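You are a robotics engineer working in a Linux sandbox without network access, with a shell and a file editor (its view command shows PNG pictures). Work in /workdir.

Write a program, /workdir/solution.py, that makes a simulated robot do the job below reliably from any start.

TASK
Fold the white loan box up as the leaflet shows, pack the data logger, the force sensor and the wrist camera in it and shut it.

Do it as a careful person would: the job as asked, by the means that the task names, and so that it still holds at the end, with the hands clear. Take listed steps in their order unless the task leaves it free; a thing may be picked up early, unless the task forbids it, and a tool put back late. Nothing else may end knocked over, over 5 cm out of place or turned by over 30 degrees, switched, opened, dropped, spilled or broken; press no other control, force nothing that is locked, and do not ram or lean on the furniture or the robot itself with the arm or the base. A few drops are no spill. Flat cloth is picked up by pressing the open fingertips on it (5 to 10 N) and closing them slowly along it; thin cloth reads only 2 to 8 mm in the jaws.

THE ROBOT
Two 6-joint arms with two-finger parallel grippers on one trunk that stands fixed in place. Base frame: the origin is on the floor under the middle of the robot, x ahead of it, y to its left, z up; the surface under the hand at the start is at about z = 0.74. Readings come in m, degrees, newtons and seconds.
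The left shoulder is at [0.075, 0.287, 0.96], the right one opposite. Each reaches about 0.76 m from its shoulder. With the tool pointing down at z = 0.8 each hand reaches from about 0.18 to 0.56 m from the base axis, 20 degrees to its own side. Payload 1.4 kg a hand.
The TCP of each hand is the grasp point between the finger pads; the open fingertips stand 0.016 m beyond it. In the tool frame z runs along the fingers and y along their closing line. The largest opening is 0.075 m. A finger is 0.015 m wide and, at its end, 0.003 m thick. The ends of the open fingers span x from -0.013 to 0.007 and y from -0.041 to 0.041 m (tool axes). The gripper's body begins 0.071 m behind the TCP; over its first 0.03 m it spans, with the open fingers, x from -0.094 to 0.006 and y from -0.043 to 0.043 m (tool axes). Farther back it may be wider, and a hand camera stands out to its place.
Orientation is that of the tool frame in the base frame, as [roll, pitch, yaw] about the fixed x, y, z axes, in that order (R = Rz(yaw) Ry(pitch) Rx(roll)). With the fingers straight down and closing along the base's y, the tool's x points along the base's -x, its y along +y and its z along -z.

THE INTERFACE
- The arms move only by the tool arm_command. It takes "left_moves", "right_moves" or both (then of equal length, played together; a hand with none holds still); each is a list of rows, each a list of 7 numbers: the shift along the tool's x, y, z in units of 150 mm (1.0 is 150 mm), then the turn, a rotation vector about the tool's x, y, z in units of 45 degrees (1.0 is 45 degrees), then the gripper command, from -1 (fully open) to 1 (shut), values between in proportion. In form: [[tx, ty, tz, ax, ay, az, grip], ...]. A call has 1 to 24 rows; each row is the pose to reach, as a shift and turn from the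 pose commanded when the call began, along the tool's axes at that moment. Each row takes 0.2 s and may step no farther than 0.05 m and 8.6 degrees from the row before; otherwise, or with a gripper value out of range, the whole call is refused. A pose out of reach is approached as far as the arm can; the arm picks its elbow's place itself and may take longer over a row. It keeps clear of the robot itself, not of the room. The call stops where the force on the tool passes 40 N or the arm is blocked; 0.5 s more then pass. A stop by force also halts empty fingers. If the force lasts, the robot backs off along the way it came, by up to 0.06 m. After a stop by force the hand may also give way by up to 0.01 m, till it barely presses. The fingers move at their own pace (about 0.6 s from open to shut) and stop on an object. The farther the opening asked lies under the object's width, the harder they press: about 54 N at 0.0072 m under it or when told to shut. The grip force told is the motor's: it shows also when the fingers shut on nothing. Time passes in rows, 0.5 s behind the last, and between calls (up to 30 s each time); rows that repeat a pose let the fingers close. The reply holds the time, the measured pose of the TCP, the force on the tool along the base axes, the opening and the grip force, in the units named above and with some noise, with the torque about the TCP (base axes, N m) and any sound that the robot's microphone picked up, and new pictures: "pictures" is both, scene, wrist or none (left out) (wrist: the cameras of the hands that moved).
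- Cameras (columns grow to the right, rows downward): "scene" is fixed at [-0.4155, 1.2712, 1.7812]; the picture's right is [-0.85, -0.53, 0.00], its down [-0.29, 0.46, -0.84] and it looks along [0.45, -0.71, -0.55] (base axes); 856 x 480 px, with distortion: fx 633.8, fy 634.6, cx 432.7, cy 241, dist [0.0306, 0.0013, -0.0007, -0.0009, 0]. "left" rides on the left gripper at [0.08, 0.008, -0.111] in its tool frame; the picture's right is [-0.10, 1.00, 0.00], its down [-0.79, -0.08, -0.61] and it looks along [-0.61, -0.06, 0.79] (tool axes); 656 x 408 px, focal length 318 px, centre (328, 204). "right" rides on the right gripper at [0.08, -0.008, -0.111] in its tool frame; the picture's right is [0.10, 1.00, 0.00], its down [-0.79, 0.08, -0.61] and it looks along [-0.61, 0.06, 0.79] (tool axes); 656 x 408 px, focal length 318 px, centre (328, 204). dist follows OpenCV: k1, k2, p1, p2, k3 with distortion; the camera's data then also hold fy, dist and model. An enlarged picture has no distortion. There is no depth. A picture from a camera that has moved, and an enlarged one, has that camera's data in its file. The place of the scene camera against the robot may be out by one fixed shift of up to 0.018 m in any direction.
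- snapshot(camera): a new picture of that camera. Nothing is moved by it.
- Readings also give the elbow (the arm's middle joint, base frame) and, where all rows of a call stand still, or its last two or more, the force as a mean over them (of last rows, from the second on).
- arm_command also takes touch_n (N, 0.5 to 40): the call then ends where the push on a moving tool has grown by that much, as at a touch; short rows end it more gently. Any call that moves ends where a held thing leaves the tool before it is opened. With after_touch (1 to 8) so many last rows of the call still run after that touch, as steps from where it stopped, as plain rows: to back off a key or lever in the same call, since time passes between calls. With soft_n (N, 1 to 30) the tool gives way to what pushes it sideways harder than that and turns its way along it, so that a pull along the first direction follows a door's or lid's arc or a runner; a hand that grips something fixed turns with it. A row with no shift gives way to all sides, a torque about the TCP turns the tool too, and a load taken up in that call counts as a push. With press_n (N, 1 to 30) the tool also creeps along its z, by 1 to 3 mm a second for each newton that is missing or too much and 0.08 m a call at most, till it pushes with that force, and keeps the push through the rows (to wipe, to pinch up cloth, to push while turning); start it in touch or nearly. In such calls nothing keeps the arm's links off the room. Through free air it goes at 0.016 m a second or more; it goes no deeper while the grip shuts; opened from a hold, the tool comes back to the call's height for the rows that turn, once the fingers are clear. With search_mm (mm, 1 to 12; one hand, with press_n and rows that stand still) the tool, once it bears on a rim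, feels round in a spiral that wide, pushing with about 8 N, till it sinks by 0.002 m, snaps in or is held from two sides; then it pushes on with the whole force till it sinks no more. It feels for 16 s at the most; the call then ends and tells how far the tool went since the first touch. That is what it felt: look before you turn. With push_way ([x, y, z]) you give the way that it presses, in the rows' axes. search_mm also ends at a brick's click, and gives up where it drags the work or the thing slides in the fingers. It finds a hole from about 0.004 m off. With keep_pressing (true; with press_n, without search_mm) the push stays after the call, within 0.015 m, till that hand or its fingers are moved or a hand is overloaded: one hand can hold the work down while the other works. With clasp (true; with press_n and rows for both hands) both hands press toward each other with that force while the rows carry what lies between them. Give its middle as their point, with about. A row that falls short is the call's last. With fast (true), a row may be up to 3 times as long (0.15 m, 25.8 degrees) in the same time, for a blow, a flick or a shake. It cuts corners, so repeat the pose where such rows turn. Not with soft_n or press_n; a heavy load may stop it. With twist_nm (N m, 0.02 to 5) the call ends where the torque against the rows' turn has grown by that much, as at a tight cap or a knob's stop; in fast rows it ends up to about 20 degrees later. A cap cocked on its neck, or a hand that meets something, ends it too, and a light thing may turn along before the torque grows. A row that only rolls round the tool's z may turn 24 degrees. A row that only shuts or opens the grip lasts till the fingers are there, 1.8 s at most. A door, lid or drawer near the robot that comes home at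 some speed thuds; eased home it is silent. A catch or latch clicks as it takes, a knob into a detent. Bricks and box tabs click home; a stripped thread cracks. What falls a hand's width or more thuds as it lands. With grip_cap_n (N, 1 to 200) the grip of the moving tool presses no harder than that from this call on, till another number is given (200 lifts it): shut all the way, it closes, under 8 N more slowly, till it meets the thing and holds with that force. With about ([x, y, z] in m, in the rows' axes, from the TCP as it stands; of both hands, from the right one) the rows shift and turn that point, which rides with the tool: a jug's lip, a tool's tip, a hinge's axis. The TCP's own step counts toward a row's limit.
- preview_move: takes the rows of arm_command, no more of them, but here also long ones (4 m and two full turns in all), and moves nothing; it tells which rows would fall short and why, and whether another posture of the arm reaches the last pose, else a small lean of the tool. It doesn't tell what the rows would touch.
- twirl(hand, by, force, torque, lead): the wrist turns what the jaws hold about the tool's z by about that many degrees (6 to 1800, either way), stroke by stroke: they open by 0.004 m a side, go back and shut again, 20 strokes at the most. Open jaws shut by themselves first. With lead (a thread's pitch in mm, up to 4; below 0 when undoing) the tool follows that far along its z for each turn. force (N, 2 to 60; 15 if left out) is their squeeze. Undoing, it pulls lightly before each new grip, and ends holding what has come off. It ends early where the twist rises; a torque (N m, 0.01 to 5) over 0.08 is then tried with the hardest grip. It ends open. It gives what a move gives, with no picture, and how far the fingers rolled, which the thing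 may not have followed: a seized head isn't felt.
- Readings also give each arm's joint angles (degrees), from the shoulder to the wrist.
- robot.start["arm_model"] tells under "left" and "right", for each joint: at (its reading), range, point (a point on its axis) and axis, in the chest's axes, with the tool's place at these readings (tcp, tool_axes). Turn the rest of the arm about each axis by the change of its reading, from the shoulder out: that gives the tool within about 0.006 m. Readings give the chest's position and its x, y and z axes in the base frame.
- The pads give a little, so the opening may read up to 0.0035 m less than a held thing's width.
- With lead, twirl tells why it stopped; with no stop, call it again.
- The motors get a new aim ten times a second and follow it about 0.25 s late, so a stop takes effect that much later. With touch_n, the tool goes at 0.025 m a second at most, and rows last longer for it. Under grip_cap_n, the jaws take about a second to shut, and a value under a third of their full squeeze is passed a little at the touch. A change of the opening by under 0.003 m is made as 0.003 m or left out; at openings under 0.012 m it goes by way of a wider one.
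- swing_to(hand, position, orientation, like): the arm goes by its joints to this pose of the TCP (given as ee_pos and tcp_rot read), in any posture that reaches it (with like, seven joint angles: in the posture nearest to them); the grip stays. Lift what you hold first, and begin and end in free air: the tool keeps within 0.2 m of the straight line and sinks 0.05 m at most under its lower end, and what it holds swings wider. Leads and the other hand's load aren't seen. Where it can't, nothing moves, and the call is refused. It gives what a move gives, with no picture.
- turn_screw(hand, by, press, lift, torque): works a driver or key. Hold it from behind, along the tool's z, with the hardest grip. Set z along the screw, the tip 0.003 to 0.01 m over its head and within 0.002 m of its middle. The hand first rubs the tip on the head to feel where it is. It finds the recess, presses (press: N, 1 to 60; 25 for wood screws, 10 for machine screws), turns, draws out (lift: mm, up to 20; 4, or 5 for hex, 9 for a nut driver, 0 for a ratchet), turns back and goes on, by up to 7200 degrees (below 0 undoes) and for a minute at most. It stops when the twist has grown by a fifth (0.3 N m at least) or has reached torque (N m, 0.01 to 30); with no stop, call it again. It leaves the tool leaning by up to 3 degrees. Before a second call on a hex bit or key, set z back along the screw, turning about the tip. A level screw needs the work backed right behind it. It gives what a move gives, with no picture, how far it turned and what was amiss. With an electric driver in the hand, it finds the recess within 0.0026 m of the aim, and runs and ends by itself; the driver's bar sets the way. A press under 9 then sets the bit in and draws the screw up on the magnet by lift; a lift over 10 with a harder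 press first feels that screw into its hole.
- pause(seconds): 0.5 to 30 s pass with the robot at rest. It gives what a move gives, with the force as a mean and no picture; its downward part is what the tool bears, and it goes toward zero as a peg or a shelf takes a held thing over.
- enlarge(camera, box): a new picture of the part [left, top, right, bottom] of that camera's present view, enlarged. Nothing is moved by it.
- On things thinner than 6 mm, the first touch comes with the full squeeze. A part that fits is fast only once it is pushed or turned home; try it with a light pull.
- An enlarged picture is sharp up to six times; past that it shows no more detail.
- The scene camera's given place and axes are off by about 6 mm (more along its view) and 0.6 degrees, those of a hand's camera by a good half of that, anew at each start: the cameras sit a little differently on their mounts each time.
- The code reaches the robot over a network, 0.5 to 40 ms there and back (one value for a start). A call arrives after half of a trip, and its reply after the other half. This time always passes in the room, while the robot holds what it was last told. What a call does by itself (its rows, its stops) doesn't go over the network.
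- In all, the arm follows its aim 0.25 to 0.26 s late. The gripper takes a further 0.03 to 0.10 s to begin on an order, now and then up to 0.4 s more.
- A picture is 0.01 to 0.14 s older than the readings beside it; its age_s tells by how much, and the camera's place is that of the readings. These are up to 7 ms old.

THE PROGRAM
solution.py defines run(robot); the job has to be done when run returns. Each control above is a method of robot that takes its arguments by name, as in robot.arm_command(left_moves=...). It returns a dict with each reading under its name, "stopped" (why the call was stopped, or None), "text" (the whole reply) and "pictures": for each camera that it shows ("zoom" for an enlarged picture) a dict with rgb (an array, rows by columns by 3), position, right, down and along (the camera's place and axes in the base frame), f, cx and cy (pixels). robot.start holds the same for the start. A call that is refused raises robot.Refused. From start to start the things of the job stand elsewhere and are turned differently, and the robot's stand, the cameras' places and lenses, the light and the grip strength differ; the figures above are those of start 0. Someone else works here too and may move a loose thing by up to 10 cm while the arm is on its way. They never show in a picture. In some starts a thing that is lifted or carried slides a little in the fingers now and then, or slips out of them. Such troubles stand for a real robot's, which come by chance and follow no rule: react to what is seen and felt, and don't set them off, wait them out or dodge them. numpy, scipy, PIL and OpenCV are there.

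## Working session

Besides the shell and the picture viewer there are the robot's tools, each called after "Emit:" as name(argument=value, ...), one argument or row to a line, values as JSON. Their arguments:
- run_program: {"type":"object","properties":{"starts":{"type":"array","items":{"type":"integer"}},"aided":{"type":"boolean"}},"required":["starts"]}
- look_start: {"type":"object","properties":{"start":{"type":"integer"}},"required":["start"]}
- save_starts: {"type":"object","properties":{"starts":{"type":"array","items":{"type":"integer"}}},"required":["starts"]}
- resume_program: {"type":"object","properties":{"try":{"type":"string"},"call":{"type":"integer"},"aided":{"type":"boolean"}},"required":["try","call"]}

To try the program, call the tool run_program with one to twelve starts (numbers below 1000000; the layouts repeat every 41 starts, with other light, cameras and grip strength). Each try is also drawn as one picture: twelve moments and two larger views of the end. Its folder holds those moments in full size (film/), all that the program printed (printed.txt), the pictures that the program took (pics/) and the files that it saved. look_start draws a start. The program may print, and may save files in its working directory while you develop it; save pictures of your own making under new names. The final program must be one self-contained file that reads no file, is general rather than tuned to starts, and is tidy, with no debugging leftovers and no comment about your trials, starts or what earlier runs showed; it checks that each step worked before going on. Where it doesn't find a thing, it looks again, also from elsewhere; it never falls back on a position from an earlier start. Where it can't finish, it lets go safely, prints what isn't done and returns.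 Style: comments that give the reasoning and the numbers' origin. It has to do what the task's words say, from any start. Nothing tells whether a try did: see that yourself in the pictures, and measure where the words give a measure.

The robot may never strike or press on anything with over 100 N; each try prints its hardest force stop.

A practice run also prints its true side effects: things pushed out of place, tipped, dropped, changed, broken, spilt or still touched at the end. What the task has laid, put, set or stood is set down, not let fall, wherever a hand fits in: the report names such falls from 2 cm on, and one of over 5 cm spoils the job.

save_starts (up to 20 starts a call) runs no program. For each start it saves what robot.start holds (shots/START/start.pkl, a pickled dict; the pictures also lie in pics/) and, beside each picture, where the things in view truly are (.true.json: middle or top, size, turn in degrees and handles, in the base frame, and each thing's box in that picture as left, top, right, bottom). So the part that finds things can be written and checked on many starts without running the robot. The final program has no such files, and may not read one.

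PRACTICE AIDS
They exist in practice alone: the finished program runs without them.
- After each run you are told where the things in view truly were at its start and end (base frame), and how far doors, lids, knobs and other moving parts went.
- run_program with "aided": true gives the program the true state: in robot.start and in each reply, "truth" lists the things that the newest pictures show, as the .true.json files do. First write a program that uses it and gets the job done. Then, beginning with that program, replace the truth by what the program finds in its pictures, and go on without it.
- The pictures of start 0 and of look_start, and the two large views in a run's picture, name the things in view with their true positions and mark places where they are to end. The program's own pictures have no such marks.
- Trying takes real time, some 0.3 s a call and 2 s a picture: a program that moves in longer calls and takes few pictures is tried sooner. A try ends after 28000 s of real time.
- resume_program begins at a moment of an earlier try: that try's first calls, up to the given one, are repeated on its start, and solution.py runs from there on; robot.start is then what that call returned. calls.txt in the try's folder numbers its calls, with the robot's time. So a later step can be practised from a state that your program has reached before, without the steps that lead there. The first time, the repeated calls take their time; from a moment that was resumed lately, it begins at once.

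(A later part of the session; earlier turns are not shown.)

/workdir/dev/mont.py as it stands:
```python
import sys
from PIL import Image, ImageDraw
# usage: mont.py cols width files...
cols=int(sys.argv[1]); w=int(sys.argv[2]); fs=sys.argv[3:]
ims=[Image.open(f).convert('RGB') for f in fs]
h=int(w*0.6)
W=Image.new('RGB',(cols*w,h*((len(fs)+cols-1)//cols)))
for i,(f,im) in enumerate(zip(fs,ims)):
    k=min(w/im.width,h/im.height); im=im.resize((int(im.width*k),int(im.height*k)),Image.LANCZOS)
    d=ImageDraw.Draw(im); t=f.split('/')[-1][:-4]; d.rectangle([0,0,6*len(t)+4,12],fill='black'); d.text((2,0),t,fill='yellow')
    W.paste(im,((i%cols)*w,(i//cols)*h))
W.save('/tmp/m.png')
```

Emit:
resume_program(
  try="046_start23",
  call=126,
  aided=true,
)

```text
start 23: the program ran to its end; ended at 376 s after 20 calls; force stops 0; side effects: none; picture: runs/047_start23/film.png
truly, at the start (base frame, m): white loan box middle [0.402, 0.118, 0.741], turned 7.0 degrees; data logger middle [0.292, -0.13, 0.75], turned -66.0 degrees; white loan box inside top [0.402, 0.12, 0.743], turned 7.0 degrees; force sensor middle [0.478, -0.267, 0.75], turned 37.0 degrees; wrist camera middle [0.465, -0.187, 0.75], turned -157.0 degrees; white loan box inner wall middle [0.421, -0.042, 0.741], turned to 0.0 degrees (shut 90.0, open 0.0); white loan box left side middle [0.292, 0.105, 0.741], turned to 0.0 degrees (shut 90.0, open 0.0); white loan box wall top middle [0.418, -0.015, 0.741], turned to -0.0 degrees (shut 90.0, open 0.0); white loan box left front ear middle [0.304, -0.001, 0.741], turned to -0.0 degrees (shut 90.0, open 0.0); white loan box left back ear middle [0.28, 0.21, 0.741], turned to 0.0 degrees (shut 90.0, open 0.0); white loan box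 front wall middle [0.415, 0.013, 0.741], turned to -0.0 degrees (shut 90.0, open 0.0); white loan box back wall middle [0.39, 0.224, 0.741], turned to -0.0 degrees (shut 90.0, open 0.0); white loan box left lid wing middle [0.278, 0.315, 0.741], turned to 0.0 degrees (shut 90.0, open 0.0); white loan box right front ear middle [0.525, 0.024, 0.741], turned to -0.0 degrees (shut 90.0, open 0.0); white loan box lid middle [0.378, 0.324, 0.741], turned to 0.0 degrees (shut 90.0, open 0.0); white loan box right side middle [0.513, 0.131, 0.741], turned to 0.0 degrees (shut 90.0, open 0.0)
truly, at the end (base frame, m): white loan box middle [0.342, 0.083, 0.742], turned 3.0 degrees; data logger middle [0.294, -0.268, 0.75], turned -179.0 degrees; white loan box inside top [0.342, 0.085, 0.744], turned 3.0 degrees; force sensor middle [0.478, -0.267, 0.75], turned 37.0 degrees; wrist camera middle [0.387, -0.268, 0.75], turned 180.0 degrees; white loan box wall top middle [0.347, 0.004, 0.792], turned to 69.7 degrees (shut 90.0, open 0.0); white loan box inner wall middle [0.347, 0.008, 0.769], turned to 108.4 degrees (shut 90.0, open 0.0); white loan box front wall middle [0.347, 0.001, 0.766], turned to 89.8 degrees (shut 90.0, open 0.0); white loan box right back ear middle [0.398, 0.168, 0.768], turned to 82.2 degrees (shut 90.0, open 0.0); white loan box right front ear middle [0.404, 0.007, 0.767], turned to 89.6 degrees (shut 90.0, open 0.0); white loan box right side middle [0.429, 0.087, 0.767], turned to 89.0 degrees (shut 90.0, open 0.0); white loan box left front ear middle [0.289, 0.001, 0.767], turned to 89.6 degrees (shut 90.0, open 0.0); white loan box left side middle [0.255, 0.078, 0.767], turned to 88.3 degrees (shut 90.0, open 0.0); white loan box back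 wall middle [0.337, 0.189, 0.742], turned to -2.9 degrees (shut 90.0, open 0.0); white loan box left back ear middle [0.278, 0.161, 0.769], turned to 83.4 degrees (shut 90.0, open 0.0); white loan box right lid wing middle [0.432, 0.298, 0.745], turned to 1.3 degrees (shut 90.0, open 0.0)
truly, parts that move: white loan box inner wall turns from 90 (shut) to 0 (open) degrees: 0 at the start, 0 to 108.8 on the way, 108.4 at the end; white loan box left side turns from 90 (shut) to 0 (open) degrees: 0 at the start, 0 to 89.8 on the way, 88.3 at the end; white loan box wall top turns from 90 (shut) to 0 (open) degrees: -0 at the start, -0 to 94.5 on the way, 69.7 at the end; white loan box left front ear turns from 90 (shut) to 0 (open) degrees: -0 at the start, -0 to 97.4 on the way, 89.6 at the end; white loan box left back ear turns from 90 (shut) to 0 (open) degrees: 0 at the start, 0 to 83.6 on the way, 83.4 at the end; white loan box front wall turns from 90 (shut) to 0 (open) degrees: -0 at the start, -14.3 to 90.6 on the way, 89.8 at the end; white loan box back wall turns from 90 (shut) to 0 (open) degrees: -0 at the start, -22.8 to 3.4 on the way, -2.9 at the end; white loan box left lid wing turns from 90 (shut) to 0 (open) degrees: 0 at the start, 0 to 5.4 on the way, 5.4 at the end
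lifted t351 l[86 51 61] e[-1 3 -4] F[-1 -1 -2] |[ 0 0 30] 4/12 bw=-3 fw=1 iw=1 l=5 lbe=83 lfe=84 ls=81 rbe=82 rfe=83 rlw=1 rs=78 wt=1
down t356 l[84 49 15] e[-3 1 -4] F[-0 2 17] r[ -1 -164 7] e[-1 -1 -3] F[ 1 -0 -1] |[-2 -1 2] 3/0 bw=0 fw=10 iw=4 l=4 rs=89 wt=5
wall 45 t358 r[ -1 -142 63] e[-1 3 4] F[-0 -2 -2] |[-2 -1 3] 3/1 fw=39 iw=7 rfe=86 rs=90 wt=8
wall 90 t361 r[ -2 -95 74] e[-2 5 4] F[-2 -2 1] |[-2 -1 1] 3/0 fw=84 iw=6 lfe=88 ls=80 rfe=89 rs=89
roll 30 7 t362 r[ -3 -76 71] e[-3 7 3] F[-1 -4 3] |[-2 -1 1] 3/0 fw=91 iw=13 lfe=92 rfe=90 wt=16
roll 60 8 t363 r[ -2 -64 60] e[-2 6 1] F[-1 -2 6] |[-2 -1 1] 3/0 fw=90 iw=14 lfe=96 wt=39
roll 90 9 t364 r[ -3 -61 49] e[-3 5 3] F[-2 -4 9] |[-2 -1 1] 3/0 iw=21 lfe=97 ls=82 wt=52
roll 120 8 t365 r[ -2 -62 35] e[-2 6 -2] F[-2 -3 6] |[-2 -1 1] 3/0 lfe=94 ls=89 rfe=91 wt=87
deep t367 r[ -4 -68 -0] e[-4 4 -9] F[-3 -3 11] |[-2 -1 1] 3/0 iw=63 lfe=91 ls=90 rfe=90 rs=90 wt=94
deep 14 t367 r[ -4 -68 -0] e[-4 4 -9] F[-3 -3 11] |[-2 -1 1] 3/0
squeezed 8.4 t369 r[ -1 -79 3] e[-1 -1 -6] F[5 4 1] |[-2 -1 1] 3/0 iw=109 lfe=90 ls=88 rs=89 wt=72
open t374 r[ 0 -80 5] e[ 0 -2 -4] F[ 2 1 -1] |[-2 -1 2] 3/0 iw=108 wt=70
free t376 |[-2 -1 2] 3/1 bw=-3
```

```bash
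cd /workdir && ls && tail -5 runs/047_start23/calls.txt && wc -l src/*.py dev/*.py
```

```text
dev
pics
runs
shots
solution.py
src
start0
142 368.6 s snapshot
143 372.1 s pause
144 373.5 s arm_command
145 376.0 s arm_command
146 376.1 s snapshot
   64 src/a_head.py
  152 src/b_arm.py
   44 src/c_rig.py
   38 dev/aid.py
   59 dev/base0.py
   16 dev/cal1.py
   36 dev/cal2.py
    2 dev/calconst.py
  113 dev/ctl0.py
   49 dev/dry.py
   19 dev/e1.py
   26 dev/e10.py
   10 dev/e11.py
   17 dev/e12.py
    8 dev/e13.py
   17 dev/e14.py
   29 dev/e15.py
   26 dev/e16.py
    2 dev/e17.py
   21 dev/e2.py
   24 dev/e3.py
   16 dev/e4.py
   28 dev/e5.py
   25 dev/e6.py
   24 dev/e7.py
   40 dev/e8.py
   34 dev/e9.py
   32 dev/geo1.py
   39 dev/kin.py
   16 dev/kin1.py
   12 dev/mont.py
   90 dev/p1.py
   28 dev/plan_view.py
   11 dev/rect.py
    9 dev/showlog.py
   52 dev/vis0.py
 1228 total
```

```bash
cd /workdir && cat src/a_head.py src/b_arm.py src/c_rig.py
```

```text
"""Fold the loan box, pack the three instruments and shut it.

Lengths are in mm, angles in degrees (joints in radians) and forces in N.
"World" is the robot's base frame with z counted from the table top.
"""
import cv2
import numpy as np
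from scipy.spatial.transform import Rotation

TABLE = np.array([0.0, 0.0, 740.0])  # the table top in the base frame, from the task
X, Y, Z = np.eye(3)


class Trouble(Exception):
    """A step did not work as planned."""


def vec(*values):
    return np.array(values, float)


def cs(degrees):
    return np.cos(np.radians(degrees)), np.sin(np.radians(degrees))


def norm(v):
    return float(np.linalg.norm(v))


def wrap(degrees, period=360.0):
    return (degrees + period / 2) % period - period / 2


def expm(rotvec):
    return cv2.Rodrigues(np.array(rotvec, float))[0]


def logm(R):
    return Rotation.from_matrix(R).as_rotvec()


def turn(axis, degrees):
    return expm(np.radians(degrees) * axis)


def stance(azimuth, lean_x=0.0, lean_y=0.0):
    """Fingers down, camera side toward `azimuth`, the hand's body leaning along x and y."""
    return expm(np.radians([-lean_y, lean_x, 0])) @ turn(Z, azimuth) @ np.diag([1.0, -1, -1])


class Frame:
    """A place on the table and a turn about the vertical."""

    def __init__(self, x=0.0, y=0.0, yaw=0.0):
        self.origin, self.yaw, self.R = vec(x, y, 0), yaw, turn(Z, yaw)

    def world(self, p):
        return np.asarray(p, float) @ self.R.T + self.origin

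    def local(self, p):
        return (np.asarray(p, float) - self.origin) @ self.R


WORLD = Frame()


# ---------------------------------------------------------------- arms

# Link sizes and joint ranges as robot.start["arm_model"] gives them.
SHOULDER_OUT, UPPER_ARM, FOREARM, ELBOW_RISE, WRIST_LINK = 20.0, 264.0, 245.0, 60.0, 74.0
TIP = vec(44, 0, 182.2)  # the fingertips from the wrist's centre, in tool axes
TIP_PAST_TCP = 16.0
RANGE = np.radians([[-148, -88, 2, -88, 2, -118], [173, 118, 175, 88, 178, 118]])
OPEN = 75.0
# The joints are springs: N mm per radian, from how far they yield to a measured force.
STIFFNESS = vec(80, 80, 80, 10, 10, 10) * 1000
# Friction stops a joint short of its aim, by this many degrees plus, at shoulder and elbow,
# a share per mm that the wrist overhangs them. Each start refines it (Arm.learn_friction).
FRICTION = vec(0.31, 0.15, 0.25, 0.7, 0.7, 0.6)
FRICTION_PER_MM = vec(0, 0.0029, 0.0021, 0, 0, 0)


class Arm:
    """Kinematics, calibration and queued rows of one arm.

    Poses are those of the point between the fingertips. The left arm is the right one's mirror image.
    """

    def __init__(self, name, shoulder):
        self.name, self.shoulder = name, shoulder
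        self.side = 1 if name == "left" else -1
        self.mirror = np.diag([1.0, -self.side, 1])
        self.frame = WORLD  # the frame in which moves are given
        self.friction_scale = np.ones(6)
        self.gap, self.rows = OPEN, []
        self.calibrate(np.zeros(18))

    def calibrate(self, errors):
        """Joint offsets (6), then shift and tilt of the arm's foot (6) and of its camera (6)."""
        self.errors, self.tilt = errors, expm(errors[9:12])

    def chain(self, q):
        """Nominal tip place and tool axes, and a point on and the direction of each joint's axis."""
        swing = expm(q[0] * Z)
        fore = swing @ expm((q[1] + q[2] - np.pi / 2) * Y)
        pitch = fore @ expm(q[3] * Y)
        hand = pitch @ expm((np.pi / 2 - q[4]) * Z)
        R = hand @ expm(q[5] * X) @ [[0, 0, 1], [0, 1, 0], [-1, 0, 0]]
        points = np.cumsum([0 * X, SHOULDER_OUT * swing[:, 0],
                            UPPER_ARM * swing @ [np.sin(q[1]), 0, np.cos(q[1])],
                            fore @ [FOREARM, 0, ELBOW_RISE], WRIST_LINK * pitch[:, 0], 0 * X], 0)
        axes = np.array([Z, swing[:, 1], swing[:, 1], swing[:, 1], -pitch[:, 2], hand[:, 0]])
        points, R = points @ self.mirror + self.shoulder, self.mirror @ R @ self.mirror
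        return points[5] + R @ TIP, R, points, -self.side * axes @ self.mirror

    def solve(self, p, R):
        """Nominal joint angles for a tip pose, and by how many mm the arm could stretch further."""
        wrist = self.mirror @ (p - R @ TIP - self.shoulder)
        q0 = np.arctan2(wrist[1], wrist[0])
        tool = expm(-q0 * Z) @ self.mirror @ R @ self.mirror
        q4, pitch = np.arccos(np.clip(tool[1, 2], -1, 1)), np.arctan2(-tool[2, 2], tool[0, 2])
        out = np.hypot(*wrist[:2]) - SHOULDER_OUT - WRIST_LINK * np.cos(pitch)
        up = wrist[2] + WRIST_LINK * np.sin(pitch)
        span, fore = np.hypot(out, up), np.hypot(FOREARM, ELBOW_RISE)
        q1 = np.arctan2(out, up) - np.arccos(
            np.clip((UPPER_ARM ** 2 + span ** 2 - fore ** 2) / (2 * UPPER_ARM * span), -1, 1))
        slope = np.arctan2(UPPER_ARM * np.cos(q1) - up, out - UPPER_ARM * np.sin(q1))
        slope += np.arctan2(ELBOW_RISE, FOREARM)
        x = expm((q4 - np.pi / 2) * Z) @ expm(-pitch * Y) @ tool[:, 0]
        q = vec(q0, q1, slope - q1 + np.pi / 2, pitch - slope, q4, np.arctan2(x[1], -x[2]))
        return q, UPPER_ARM + fore - span

    def pose(self, q):
        """Where the tip truly is when the joints read q."""
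        p, R = self.chain(q + self.errors[:6])[:2]
        return self.shoulder + self.tilt @ (p - self.shoulder) + self.errors[6:9], self.tilt @ R

    def joints(self, p, R):
        """The readings that truly put the tip at a world pose, and the room left, in degrees or mm."""
        p = self.shoulder + self.tilt.T @ (p - self.errors[6:9] - self.shoulder)
        q, stretch = self.solve(p, self.tilt.T @ R)
        q = q - self.errors[:6]
        return q, min(stretch, np.degrees(np.minimum(q - RANGE[0], RANGE[1] - q)).min())

    def read(self, reply):
        """Take the joint angles from the pose readings, which are finer than those of the joints."""
        R = Rotation.from_euler("xyz", reply[self.name + "_tcp_rot"], degrees=True).as_matrix()
        p = 1000 * np.array(reply[self.name + "_ee_pos"]) - TABLE + TIP_PAST_TCP * R[:, 2]
        self.measured = self.solve(p, R)[0]
        self.opening = 1000 * reply[self.name + "_opening"]
        self.force = np.array(reply[self.name + "_contact_force"])

    def tip(self):
        """The measured tip, in the arm's present frame."""
        return self.frame.local(self.pose(self.measured)[0])

    def restart(self, aim):
        """Drop what is queued and plan on from the motors' present aim."""
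        self.q = self.aim = self.sent = aim
        self.slack, self.push, self.rows = np.zeros(6), np.zeros(3), []

    def accept(self):
        """Plan on from where the tip has got to, such as a surface that it has met."""
        self.q, self.slack = self.measured, np.zeros(6)

    def friction(self, q):
        points = self.chain(q)[2]
        overhang = np.linalg.norm((points[5] - points)[:, :2], axis=1)
        return np.radians(FRICTION + FRICTION_PER_MM * overhang) * self.friction_scale

    def learn_friction(self):
        """After a free move, joints that were dragged to the end show how far they trail."""
        expected = self.friction(self.q)
        ratio = (self.sent - self.measured) * np.sign(self.slack) / expected
        dragged = np.abs(self.slack) > 0.99 * expected
        self.friction_scale[dragged] *= np.clip(ratio[dragged], 0.5, 2) ** 0.25

    def queue(self, q, gap, push):
        """Aim past q by what friction holds back and by what makes the tip push as asked."""
        _, _, points, axes = chain = self.chain(q)
        limit = self.friction(q)
        # The lead swings over eight times as fast as the joint turns back, so it stalls little.
        self.slack = np.clip(self.slack + 8 * (q - self.q), -limit, limit)
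        aim = q + self.slack + np.cross(axes, chain[0] - points) @ push / STIFFNESS
        (p0, R0), (p1, R1) = self.chain(self.aim)[:2], self.chain(aim)[:2]
        count = int(max(norm(p1 - p0) / 45, np.degrees(norm(logm(R1 @ R0.T))) / 8.2)) + 1  # a row's limits
        self.rows += [(self.aim + (aim - self.aim) * (i + 1) / count, gap, q) for i in range(count)]
        self.q, self.aim, self.gap, self.push = q, aim, gap, push

    def to(self, p=None, R=None, gap=None, push=None, step=12.0, swing=False):
        """Queue a move of `step` mm a row: straight, or joint by joint. What is left out stays."""
        (p0, R0), q0, gap0, push0 = self.pose(self.q), self.q, self.gap, self.push
        p = p0 if p is None else self.frame.world(p)
        R = R0 if R is None else self.frame.R @ R
        gap = gap0 if gap is None else gap
        push = push0 if push is None else self.frame.R @ push
        spin = logm(R @ R0.T)
        count = int(max(norm(p - p0) / step, np.degrees(norm(spin)) / 7, norm(push - push0) / 4)) + 1
        for t in np.arange(1, count + 1) / count:
            q, room = self.joints(p, R) if swing else self.joints(p0 + (p - p0) * t, expm(spin * t) @ R0)
            if room < 0:
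                raise Trouble(f"the {self.name} hand cannot reach {p.round()}")
            self.queue(q0 + (q - q0) * t if swing else q, gap0 + (gap - gap0) * t, push0 + (push - push0) * t)

    def take_rows(self, count):
        """The next rows as arm_command wants them; an arm that has run out holds still."""
        rows = self.rows[:count]
        rows, self.rows = rows + rows[-1:] * (count - len(rows)), self.rows[count:]
        p0, R0 = self.chain(self.sent)[:2]
        moves = []
        for self.sent, gap, _ in rows:
            p, R = self.chain(self.sent)[:2]
            shift = R0.T @ (p - p0 - TIP_PAST_TCP * (R[:, 2] - R0[:, 2]))
            moves.append(np.r_[shift / 150, np.degrees(logm(R0.T @ R)) / 45,
                               np.clip(1 - 2 * gap / OPEN, -1, 1)].tolist())
        return moves


class Rig:
    """Both arms, and the calls that move them."""

    def __init__(self, robot):
        self.robot = robot
        self.left, self.right = self.arms = [Arm(name, self.shoulder(name)) for name in ("left", "right")]
        self.note(robot.start)

    def shoulder(self, name):
        points = self.robot.start["arm_model"][name]["point"]
        return 1000 * (vec(*points[0][:2], points[1][2]) + self.robot.start["chest position"]) - TABLE

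    def note(self, reply):
        for arm in self.arms:
            arm.read(reply)
        self.reply = reply

    def regain(self, arm):
        """Make the motors' aim known, by naming one a little above the present pose."""
        position = np.array(self.reply[arm.name + "_ee_pos"]) + 0.012 * Z
        orientation = list(self.reply[arm.name + "_tcp_rot"])
        p, R = arm.chain(arm.measured)[:2]
        self.note(self.robot.swing_to(hand=arm.name, position=position.tolist(), orientation=orientation))
        arm.restart(arm.solve(p + 12 * Z, R)[0])

    def play(self, **options):
        """Run what both arms have queued, side by side; returns the replies' text."""
        text = ""
        while any(arm.rows for arm in self.arms):
            moving = [arm for arm in self.arms if arm.rows]
            count = min(24, max(len(arm.rows) for arm in moving))
            moves = {arm.name + "_moves": arm.take_rows(count) for arm in moving}
            self.note(self.robot.arm_command(**moves, **options))
            text += self.reply["text"]
            if self.reply["stopped"] or "out of reach" in self.reply["text"]:
                for arm in moving:
                    arm.restart(arm.measured)
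                raise Trouble(self.reply["stopped"] or "a move fell short")
        return text

    def wait(self, seconds):
        self.note(self.robot.pause(seconds=seconds))
```

```bash
cd /workdir && cat dev/aid.py dev/p1.py dev/e14.py dev/e17.py dev/mk.sh
```

```text
# ---- development only
np.set_printoptions(precision=1,suppress=True,linewidth=200)
class Aid(Rig):
    def shoulder(s,name): return vec(60,300 if name=='left' else -300,220)
    def __init__(s,robot,st=23):
        s.T={};Rig.__init__(s,robot)
        for a in s.arms:
            c=np.array(CAL[st,a.name]);B=expm(c[15:18]);d=vec(0,0,40.9)
            a.calibrate(np.r_[c[:6],c[12:15]*1000+B@d-d,c[15:18],c[6:9]*1000,c[9:12]]);a.gap=a.opening if a.opening>3 else 0;s.regain(a)
        s.look()
    def note(s,r):
        Rig.note(s,r);s.upd(r)
        ex=[l for l in r['text'].split('\n') if l and not l.startswith(('clock','left_','right_','chest','left joints allow','right joints allow','swung','picture','stops so far'))]
        if ex and len(ex)<4:print('  !!',str(ex)[:230])
    def upd(s,r): s.T.update({t['name'].replace('white loan box','').strip():t for t in r.get('truth',[])})
    def look(s):
        b=s.T[''];s.box=Frame(b['centre'][0]*1000,b['centre'][1]*1000,b['yaw'])
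        for a in s.arms:a.frame=s.box
    def say(s,tag,*arms):
        t='%s t%.0f'%(tag,s.reply['clock'])
        for a in arms: t+=' %s%s e%s F%s'%(a.name[0],a.tip().round(),(a.tip()-a.frame.local(a.pose(a.q)[0])).round(),(a.force@a.frame.R).round())
        b=s.T[''];t+=' |%s %.0f/%.0f '%(s.box.local(np.array(b['centre'])*1000-TABLE).round(),b['yaw'],b['tilt'])
        now={''.join(w[0] for w in n.split()):round(v['now']) for n,v in s.T.items() if 'now' in v};old=getattr(s,'old',{})
        t+=' '.join('%s=%d'%(k,v) for k,v in sorted(now.items()) if abs(v-old.get(k,0))>0);s.old=now
        print(' '.join(t.replace('. ',' ').replace('.]',']').split()))
    def zoom(s,P=(0,0,30),half=130):
        c=SCENE;d=(s.box.world(P)+TABLE)/1000-c['position'];z=d@c['along']
        u=c['cx']+c['f']*(d@c['right'])/z;v=c['cy']+c['f']*(d@c['down'])/z;w=c['f']*half/1000/z
        s.upd(s.robot.enlarge(camera='scene',box=[int(max(u-w*1.78,0)),int(max(v-w,0)),int(min(u+w*1.78,856)),int(min(v+w,480))]))
    def need(s,n,lo):
        if s.T[n]['now']<lo: raise Trouble(n)
    def snap(s,a): s.upd(s.robot.snapshot(camera=a.name))
def run(robot):
    b=Aid(robot)
    try: main(b,b.left,b.right)
    except Trouble as e:
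        import traceback;print('TROUBLE',e,[f.lineno for f in traceback.extract_tb(e.__traceback__)]);b.say('end',*b.arms);b.zoom()
def here(a): p,R=a.pose(a.q);return a.frame.local(p),a.frame.R.T@R
def rise(a,z=110):
    p=here(a)[0];a.to(push=0*Z);a.to((p[0],p[1],max(z,p[2])),step=20)
def above(a,p,R,gap=0,z=110):
    rise(a,z);a.to((p[0],p[1],max(z,p[2])),R,gap,step=35,swing=True)
def press(b,a,u,v,R,F=16,gap=0):
    above(a,(u,v,0),R,gap);a.to((u,v,14),step=20);a.to((u,v,2),step=4);a.to(push=-F*Z);b.play()
def carry(b,name,to):
    a=b.right;a.frame=WORLD;t=b.T[name];p=np.array(t['centre'])*1000-TABLE
    above(a,p,stance(200),OPEN,70);b.play();b.snap(a);t=b.T[name];p=np.array(t['centre'])*1000-TABLE
    R=stance(215+wrap(t['yaw']-215,{'data logger':180,'wrist camera':90,'force sensor':1}[name]))
    above(a,p,R,OPEN,50);a.to((p[0],p[1],5));b.play();a.to(gap=0);b.play(grip_cap_n=25)
    above(a,(*to,0),stance(180),0,60);a.to((*to,4));b.play();a.to(gap=OPEN);b.play(grip_cap_n=200);rise(a);b.play()
def drag(b,holds,goal,F=10):
    for a,p,R in holds: above(a,(*p,0),R,OPEN if len(holds)==1 else 0,60);a.to((*p,14),step=20);a.to((*p,2),step=4);a.to(push=-F*Z)
    b.play();mu=.3
    for i in range(3):
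        for a,p,R in holds:
            a.accept();a.frame=goal;d=vec(*p,0)-a.tip()*[1,1,0]
            a.to(push=-F*Z+mu*F*d/max(norm(d),4))
        b.play()
        n=max(norm(vec(*p,2)-a.tip()) for a,p,R in holds)/6
        for a,p,R in holds: a.to((*p,2),R,step=max(norm(vec(*p,2)-a.tip())/n,.3))
        b.play();b.say('drag',*[h[0] for h in holds])
        if max(norm(vec(*p,2)-a.tip()) for a,p,R in holds)<7:break
        mu+=.05
    for a,p,R in holds: a.accept();a.to(push=-F*Z);rise(a,40)
    b.play();b.look();print(b.box.origin,b.box.yaw)
def lift(b,a,H,e,L,R,top):
    H=vec(*H);e=vec(*e);ax=np.cross(e,Z);D=lambda t:turn(ax,t)@e
    def W(t,out=0,z=0):
        Q=turn(ax,min(t*.7-6,16));return H+(L+out)*D(t)+z*Z-Q@e*37.5,Q@R
    above(a,*W(0,8),OPEN,60);a.to(*W(0,8,10));b.play()
    a.to(*W(0,7,-2),step=4);b.play();a.accept();a.to(push=-8*Z);b.play();a.accept()
    for fz in(-2,0,2,4,6):
        z=a.tip()[2];a.to(push=-4.5*e+fz*Z);b.play();a.accept()
        if fz>-2 and a.tip()[2]>z+.8:break
    for F in(-1.5*e-12*Z,-4*e-6*Z): a.to(push=F);b.play();a.accept()
    b.say('seat',a);d=a.tip()-W(0)[0]
    def go(ts,f=4.5):
        for t in ts: a.to(*W(t,d@e,d[2]+1),push=-f*D(t)+.7*D(t+90),step=30)
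        b.play();b.say('at %d'%t,a)
    go([1,3]+list(range(6,top+1,6)));b.wait(6);go(range(top-6,17,-6),3.5)
    rise(b.arms[a is b.left],50);a.to(push=0*Z);a.to(here(a)[0]+25*e,step=8);b.play();b.say('rest')
def brace(b,a):
    o=b.arms[a is b.left];o.to(push=o.frame.R.T@vec(*(-.7*a.push[:2]),o.push[2]))
def shove(b,a,way,limit,tol=3):
    for i in range(3):
        lag=(here(a)[0]-a.tip())@way;F=a.frame.R.T@a.push
        if lag<tol or F@way>limit-.1:break
        p,_,points,axes=a.chain(a.q);give=((np.cross(axes,p-points)@a.frame.R@way)**2/STIFFNESS).sum()
        a.to(push=F+way*min(lag/give,limit-F@way));brace(b,a);b.play()
def fold(b,a,H,e,L,R,t0,F=4.):
    H=vec(*H);e=vec(*e);ax=np.cross(e,Z);under=min(L*cs(t0)[1]-3,24)
    def W(t,out=0):
        c,s=cs(t);g=min(L*c+25,OPEN-2*out);Q=turn(ax,-5*(70-t)/(70-t0))
        return H+(L*c+1.5*s+out)*e-Q@e*(g/2+out)+(L*s-under-2*(t-t0)/(70-t0))*Z,Q@R,g+2*out
    above(a,*W(t0,8),80);a.to(*W(t0,8));b.play()
    a.to(*W(t0),push=-F*e);brace(b,a);b.play();b.say('seat',a)
    for t in np.linspace(t0,70,4)[1:]:
        a.to(*W(t),step=6);b.play();shove(b,a,cs(t)[0]*Z-cs(t)[1]*e,8,4);b.say('at %d %.1f'%(t,norm(a.push)),a)
    a.to(H+(L-under-2)*Z,gap=0);b.play();a.accept();a.to(push=0*Z);o=b.arms[a is b.left];rise(o,30);b.play();a.accept();b.say('gripped %.1f'%a.opening,a)
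def ear(b,a,su,sv,t0=30):
    H=vec(su*89,sv*78.3,0);way=su*sv;az=90*sv+way*t0
    p=H+43*vec(*cs(az),0)+32*Z;az=180+wrap(az+way*55-180,180)-way*55
    above(a,p+su*(t0<40)*12*X,stance(az),55,75);a.to(p+su*(t0<40)*12*X);b.play();a.to(p,gap=0);b.play();a.accept();b.say('ear %.1f'%a.opening,a)
    roll(b,a,H,way*Z,143-t0);b.play();b.say('twisted',a);b.wait(6);roll(b,a,H,way*Z,-55);a.to(gap=30);rise(a,75);b.play();b.say('free');b.look()
def roll(b,a,H,axis,angle,**k):
    p,R=here(a);H=vec(*H)
    for t in np.linspace(0,angle,int(abs(angle)/6)+2)[1:]: Q=turn(axis,t);a.to(H+Q@(p-H),Q@R,**k)
def overfold(b,a,e,angle=50):
    H=here(a)[0]*[1,1,0]+1.5*Z;ax=np.cross(e,Z)
    roll(b,a,H,ax,angle,push=-2*Z);b.play();b.say('rolled',a);b.wait(7);roll(b,a,H,ax,-angle,push=0*Z);return H
def letgo(b,a): a.to(gap=40);rise(a,80);b.play();b.say('back');b.look()
def front(b,L,R,u=15):
    S=stance(90,0,30);above(L,(92,48,0),S,45,80);L.to((92,48,22));b.play();L.to((88,48,22),gap=0);b.play();L.accept();p,S=here(L)
    L.to(p+45*Z,turn(X,-4)@S);b.play();b.say('lifted',L)
    def go(P,lam,g,F): R.to(vec(u,*P)-g/2*vec(0,*cs(lam)),stance(180,0,-lam),g,vec(0,*F),step=8)
    above(R,(u,-215,0),stance(180,0,-55),0,50);R.to((u,-215,10));R.to((u,-163,10));b.play()
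    L.to(p,S);L.to(push=-14*Z);b.play();b.say('down',L,R)
    for t in range(15,91,5):
        c,s=cs(t);go((-81.5-86*c-4*s,1.5+86*s-4*c),55-t/18,np.interp(t,(60,90),(0,45)),(3*s,3*c))
        if t%45==0:brace(b,R);b.play();b.say('wall %d'%t,R)
    for t in range(10,141,10):
        c,s=cs(t);P=vec(-81.5,50.7)+6.7*vec(*cs(90-t/2))+30*vec(s,c)+2.5*vec(-c,s);lam=np.interp(t,(0,70,90,135,160),(50,40,30,5,0))
        go(P,lam,(P[0]+86)/cs(lam)[0] if t>=70 else 46,(max(7*c,4),-8*s))
        if t%30==0:brace(b,R);b.play();shove(b,R,vec(0,max(c,0),-s)/norm((max(c,0),s)),14,4);b.say('roll %d %.0f'%(t,norm(R.push)),R)
    R.to((u,-72,9),stance(180),27,vec(0,3,-14),step=5);b.play();b.say('deep',R);shove(b,R,-Z,26,3);b.say('deep %.0f'%norm(R.push),R)
    R.to((u,-78,9),gap=0,push=-5*Z);b.play();b.say('squeezed %.1f'%R.opening,R);b.snap(R);b.wait(3)
    R.to(push=0*Z);brace(b,R);R.to(gap=35);b.play();b.say('open',R);L.to(push=0*Z);L.to(gap=40);rise(L,80);rise(R,80);b.play();b.snap(R);b.say('free')
def main(b,L,R):
    rise(L);b.play()
    press(b,R,115,-55,stance(270,-8,-35),16);b.say('hold',R)
    lift(b,L,(86.5,42,0),-X,222.2,stance(90,0,20),54)
    above(L,(0,160,0),stance(90,0,20),0,100);b.play();b.look();b.say('free')
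    for s,n in((1,'right side'),(-1,'left side')):
        b.need(n,6);press(b,R,-25*s,-50,stance(230,-10,-30),18)
        fold(b,L,(86.5*s,50,0),s*X,49.2,stance(90,0,40),b.T[n]['now']);b.need(n,70)
        above(R,(0,-200,0),stance(230,0,-25),0,80);b.play();H=overfold(b,L,s*X,50)
        if s>0:
            b.play();b.look();press(b,R,-112,-55,stance(260,0,-30),14);H=here(L)[0]*[1,1,0]+(-173,0,1.5)
            roll(b,L,H,-Y,60);b.play();b.say('tipped',L);b.wait(6);roll(b,L,H,Y,35);b.play();rise(R,60);b.play();roll(b,L,H,Y,25)
        letgo(b,L);L.to((0,150,100));b.play()
    press(b,L,0,160,stance(130,0,20),12)
    ear(b,R,1,-1);ear(b,R,-1,-1);R.to((0,-150,90));rise(L,80);b.play()
    press(b,R,0,-120,stance(230,0,-35),12)
    ear(b,L,1,1);ear(b,L,-1,1);rise(R);L.to((0,300,120));b.play();b.zoom()
def main(b,L,R):
    front(b,L,R,0)
cd /workdir; cat src/a_head.py src/b_arm.py src/c_rig.py dev/calconst.py dev/aid.py dev/p1.py dev/$1.py > solution.py; python3 dev/dry.py $2 | grep -E "TROUBLE|Error|CLOSE"
```

```bash
cd /workdir && ls runs/047_start23 runs/047_start23/pics runs/047_start23/film; cat runs/047_start23/printed.txt; cat dev/dry.py; cat dev/last.sh
```

```text
runs/047_start23:
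calls.txt
film
film.png
pics
printed.txt
solution.py

runs/047_start23/film:
00_284s.png
01_299s.png
02_299s.png
03_320s.png
04_320s.png
05_338s.png
06_338s.png
07_356s.png
08_356s.png
09_376s.png
10_376s.png
11_376s.png

runs/047_start23/pics:
182_right.json
182_right.png
187_right.json
187_right.png
lifted t351 l[86 51 61] e[-1 3 -4] F[-1 -1 -2] |[ 0 0 30] 4/12 bw=-3 fw=1 iw=1 l=5 lbe=83 lfe=84 ls=81 rbe=82 rfe=83 rlw=1 rs=78 wt=1
down t356 l[84 49 15] e[-3 1 -4] F[-0 2 17] r[ -1 -164 7] e[-1 -1 -3] F[ 1 -0 -1] |[-2 -1 2] 3/0 bw=0 fw=10 iw=4 l=4 rs=89 wt=5
wall 45 t358 r[ -1 -142 63] e[-1 3 4] F[-0 -2 -2] |[-2 -1 3] 3/1 fw=39 iw=7 rfe=86 rs=90 wt=8
wall 90 t361 r[ -2 -95 74] e[-2 5 4] F[-2 -2 1] |[-2 -1 1] 3/0 fw=84 iw=6 lfe=88 ls=80 rfe=89 rs=89
roll 30 7 t362 r[ -3 -76 71] e[-3 7 3] F[-1 -4 3] |[-2 -1 1] 3/0 fw=91 iw=13 lfe=92 rfe=90 wt=16
roll 60 8 t363 r[ -2 -64 60] e[-2 6 1] F[-1 -2 6] |[-2 -1 1] 3/0 fw=90 iw=14 lfe=96 wt=39
roll 90 9 t364 r[ -3 -61 49] e[-3 5 3] F[-2 -4 9] |[-2 -1 1] 3/0 iw=21 lfe=97 ls=82 wt=52
roll 120 8 t365 r[ -2 -62 35] e[-2 6 -2] F[-2 -3 6] |[-2 -1 1] 3/0 lfe=94 ls=89 rfe=91 wt=87
deep t367 r[ -4 -68 -0] e[-4 4 -9] F[-3 -3 11] |[-2 -1 1] 3/0 iw=63 lfe=91 ls=90 rfe=90 rs=90 wt=94
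deep 14 t367 r[ -4 -68 -0] e[-4 4 -9] F[-3 -3 11] |[-2 -1 1] 3/0
squeezed 8.4 t369 r[ -1 -79 3] e[-1 -1 -6] F[5 4 1] |[-2 -1 1] 3/0 iw=109 lfe=90 ls=88 rs=89 wt=72
open t374 r[ 0 -80 5] e[ 0 -2 -4] F[ 2 1 -1] |[-2 -1 2] 3/0 iw=108 wt=70
free t376 |[-2 -1 2] 3/1 bw=-3
# kinematic dry run of solution.py; optional arg x,y,yaw of the box
import pickle,sys,os,numpy as np
src=open('/workdir/solution.py').read();st=pickle.load(open('/workdir/runs/031_start23/log.pkl','rb'))[0][1]
st['pictures']=pickle.load(open('/workdir/shots/23/start.pkl','rb'))['pictures']
if len(sys.argv)>1:
    x,y,w=eval(sys.argv[1]);t=[t for t in st['truth'] if t['name']=='white loan box'][0];t['centre'][:2]=x/1000,y/1000;t['yaw']=w
os.chdir('/tmp');G={};exec(compile(src,'/workdir/solution.py','exec'),G);Rot=G['Rotation']
rpy=lambda a:Rot.from_euler('xyz',a,degrees=True).as_matrix()
import traceback,functools
from scipy.spatial.distance import cdist
N0=src[:src.index('def main(')].count('\n')
@functools.lru_cache(None)
def cloud(g):
    P=[]
    for z,x0,t in((0,-5.5,2),(-15,-19,5),(-30,-33,8),(-51,-52,16),(-68,-94,24),(-74,-94,42),(-104,-94,42)):
        y=max(t,min(t,25)+g/2);P+=[(x,yy,z) for x in np.linspace(x0,6,5) for yy in np.linspace(-y,y,5)]
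    P+=[(-44+28.5*np.cos(a),28.5*np.sin(a),z) for a in np.arange(8)*np.pi/4 for z in(-125,-150,-180,-212)]
    P+=[(88+a,b,-138+c) for a in(-14,14) for b in(-20,20) for c in(-14,14)]+[(x,0,-130) for x in(0,25,50)]
    return np.array(P)
ARM={h:G['Arm'](h,G['vec'](60,y,220)) for h,y in(('left',300),('right',-300))}
class M:
    def __init__(s): s.start=st;s.g={'left':75,'right':75};s.P={h:(np.array(st[h+'_ee_pos']),rpy(st[h+'_tcp_rot'])) for h in('left','right')}
    def rep(s):
        r=dict(st,stopped=None,text='clock',clock=0);r['pictures']=dict(st['pictures'],zoom=st['pictures']['scene'])
        for h,(p,R) in s.P.items(): r[h+'_ee_pos']=p;r[h+'_tcp_rot']=Rot.from_matrix(R).as_euler('xyz',degrees=True)
        return r
    def swing_to(s,hand,position,orientation): s.P[hand]=(np.array(position),rpy(orientation));return s.rep()
    def arm_command(s,**k):
        for h in s.P:
            if h+'_moves' in k: w=np.array(k[h+'_moves'][-1]);p,R=s.P[h];s.P[h]=(p+R@w[:3]*.15,R@G['expm'](np.radians(w[3:6]*45)))
        return s.rep()
    def pause(s,**k): return s.rep()
    enlarge=snapshot=pause
ball=np.array([(x,y,z) for x in(-1,0,1) for y in(-1,0,1) for z in(-1,0,1) if x or y or z],float);ball*=35/np.linalg.norm(ball,axis=1)[:,None]
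def body(a,q,g):
    p,R,P,_=a.chain(q);return np.vstack([cloud(round(g))@R.T+p]+[x+ball for x in [P[4],*np.linspace(P[3],P[2],7)]])
play=G['Rig'].play;SEEN={}
def checked(b,**k):
    best=np.full(4,1e9)
    for i in range(max(len(a.rows) for a in b.arms)):
        rows=[a.rows[min(i,len(a.rows)-1)] if a.rows else (a.aim,a.gap,a.q) for a in b.arms]
        A=[body(a,r[0],r[1]) for a,r in zip(b.arms,rows)];Q=[body(a,r[2],r[1]) for a,r in zip(b.arms,rows)]
        c=np.vstack(A+Q)
        best=np.minimum(best,[np.hypot(np.maximum(c[:,0]-150,0),np.maximum(c[:,2]-153,0)).min(),cdist(*A).min(),cdist(*Q).min(),min(np.degrees(np.minimum(q-G['RANGE'][0],G['RANGE'][1]-q)).min() for r in rows for q in(r[0],r[2]))])
    ln=[f.lineno for f in traceback.extract_stack() if f.name=='main'][-1]
    if (best<[18,22,22,2]).any() and not SEEN.get(ln):SEEN[ln]=1;print('CLOSE shelf %.0f aims %.0f hands %.0f joint %.0f'%tuple(best),[(f.name,f.lineno-N0) for f in traceback.extract_stack() if 'solution' in f.filename][1:])
    return play(b,**k)
G['Rig'].play=checked;G['Aid'].need=lambda *a:0
G['run'](M())
cd /workdir; d=$(ls -d runs/* | tail -1); rm -f /tmp/m.png; python3 dev/mont.py ${1:-3} ${2:-560} $(ls $d/pics/*.png | grep -v /000_); date
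```

```bash
cd /workdir && sh dev/last.sh 2 656; ls pics start0 start0/pics
```

```text
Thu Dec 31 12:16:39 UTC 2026
pics:

start0:
pics

start0/pics:
000_left.json
000_left.png
000_right.json
000_right.png
000_scene.json
000_scene.png
```

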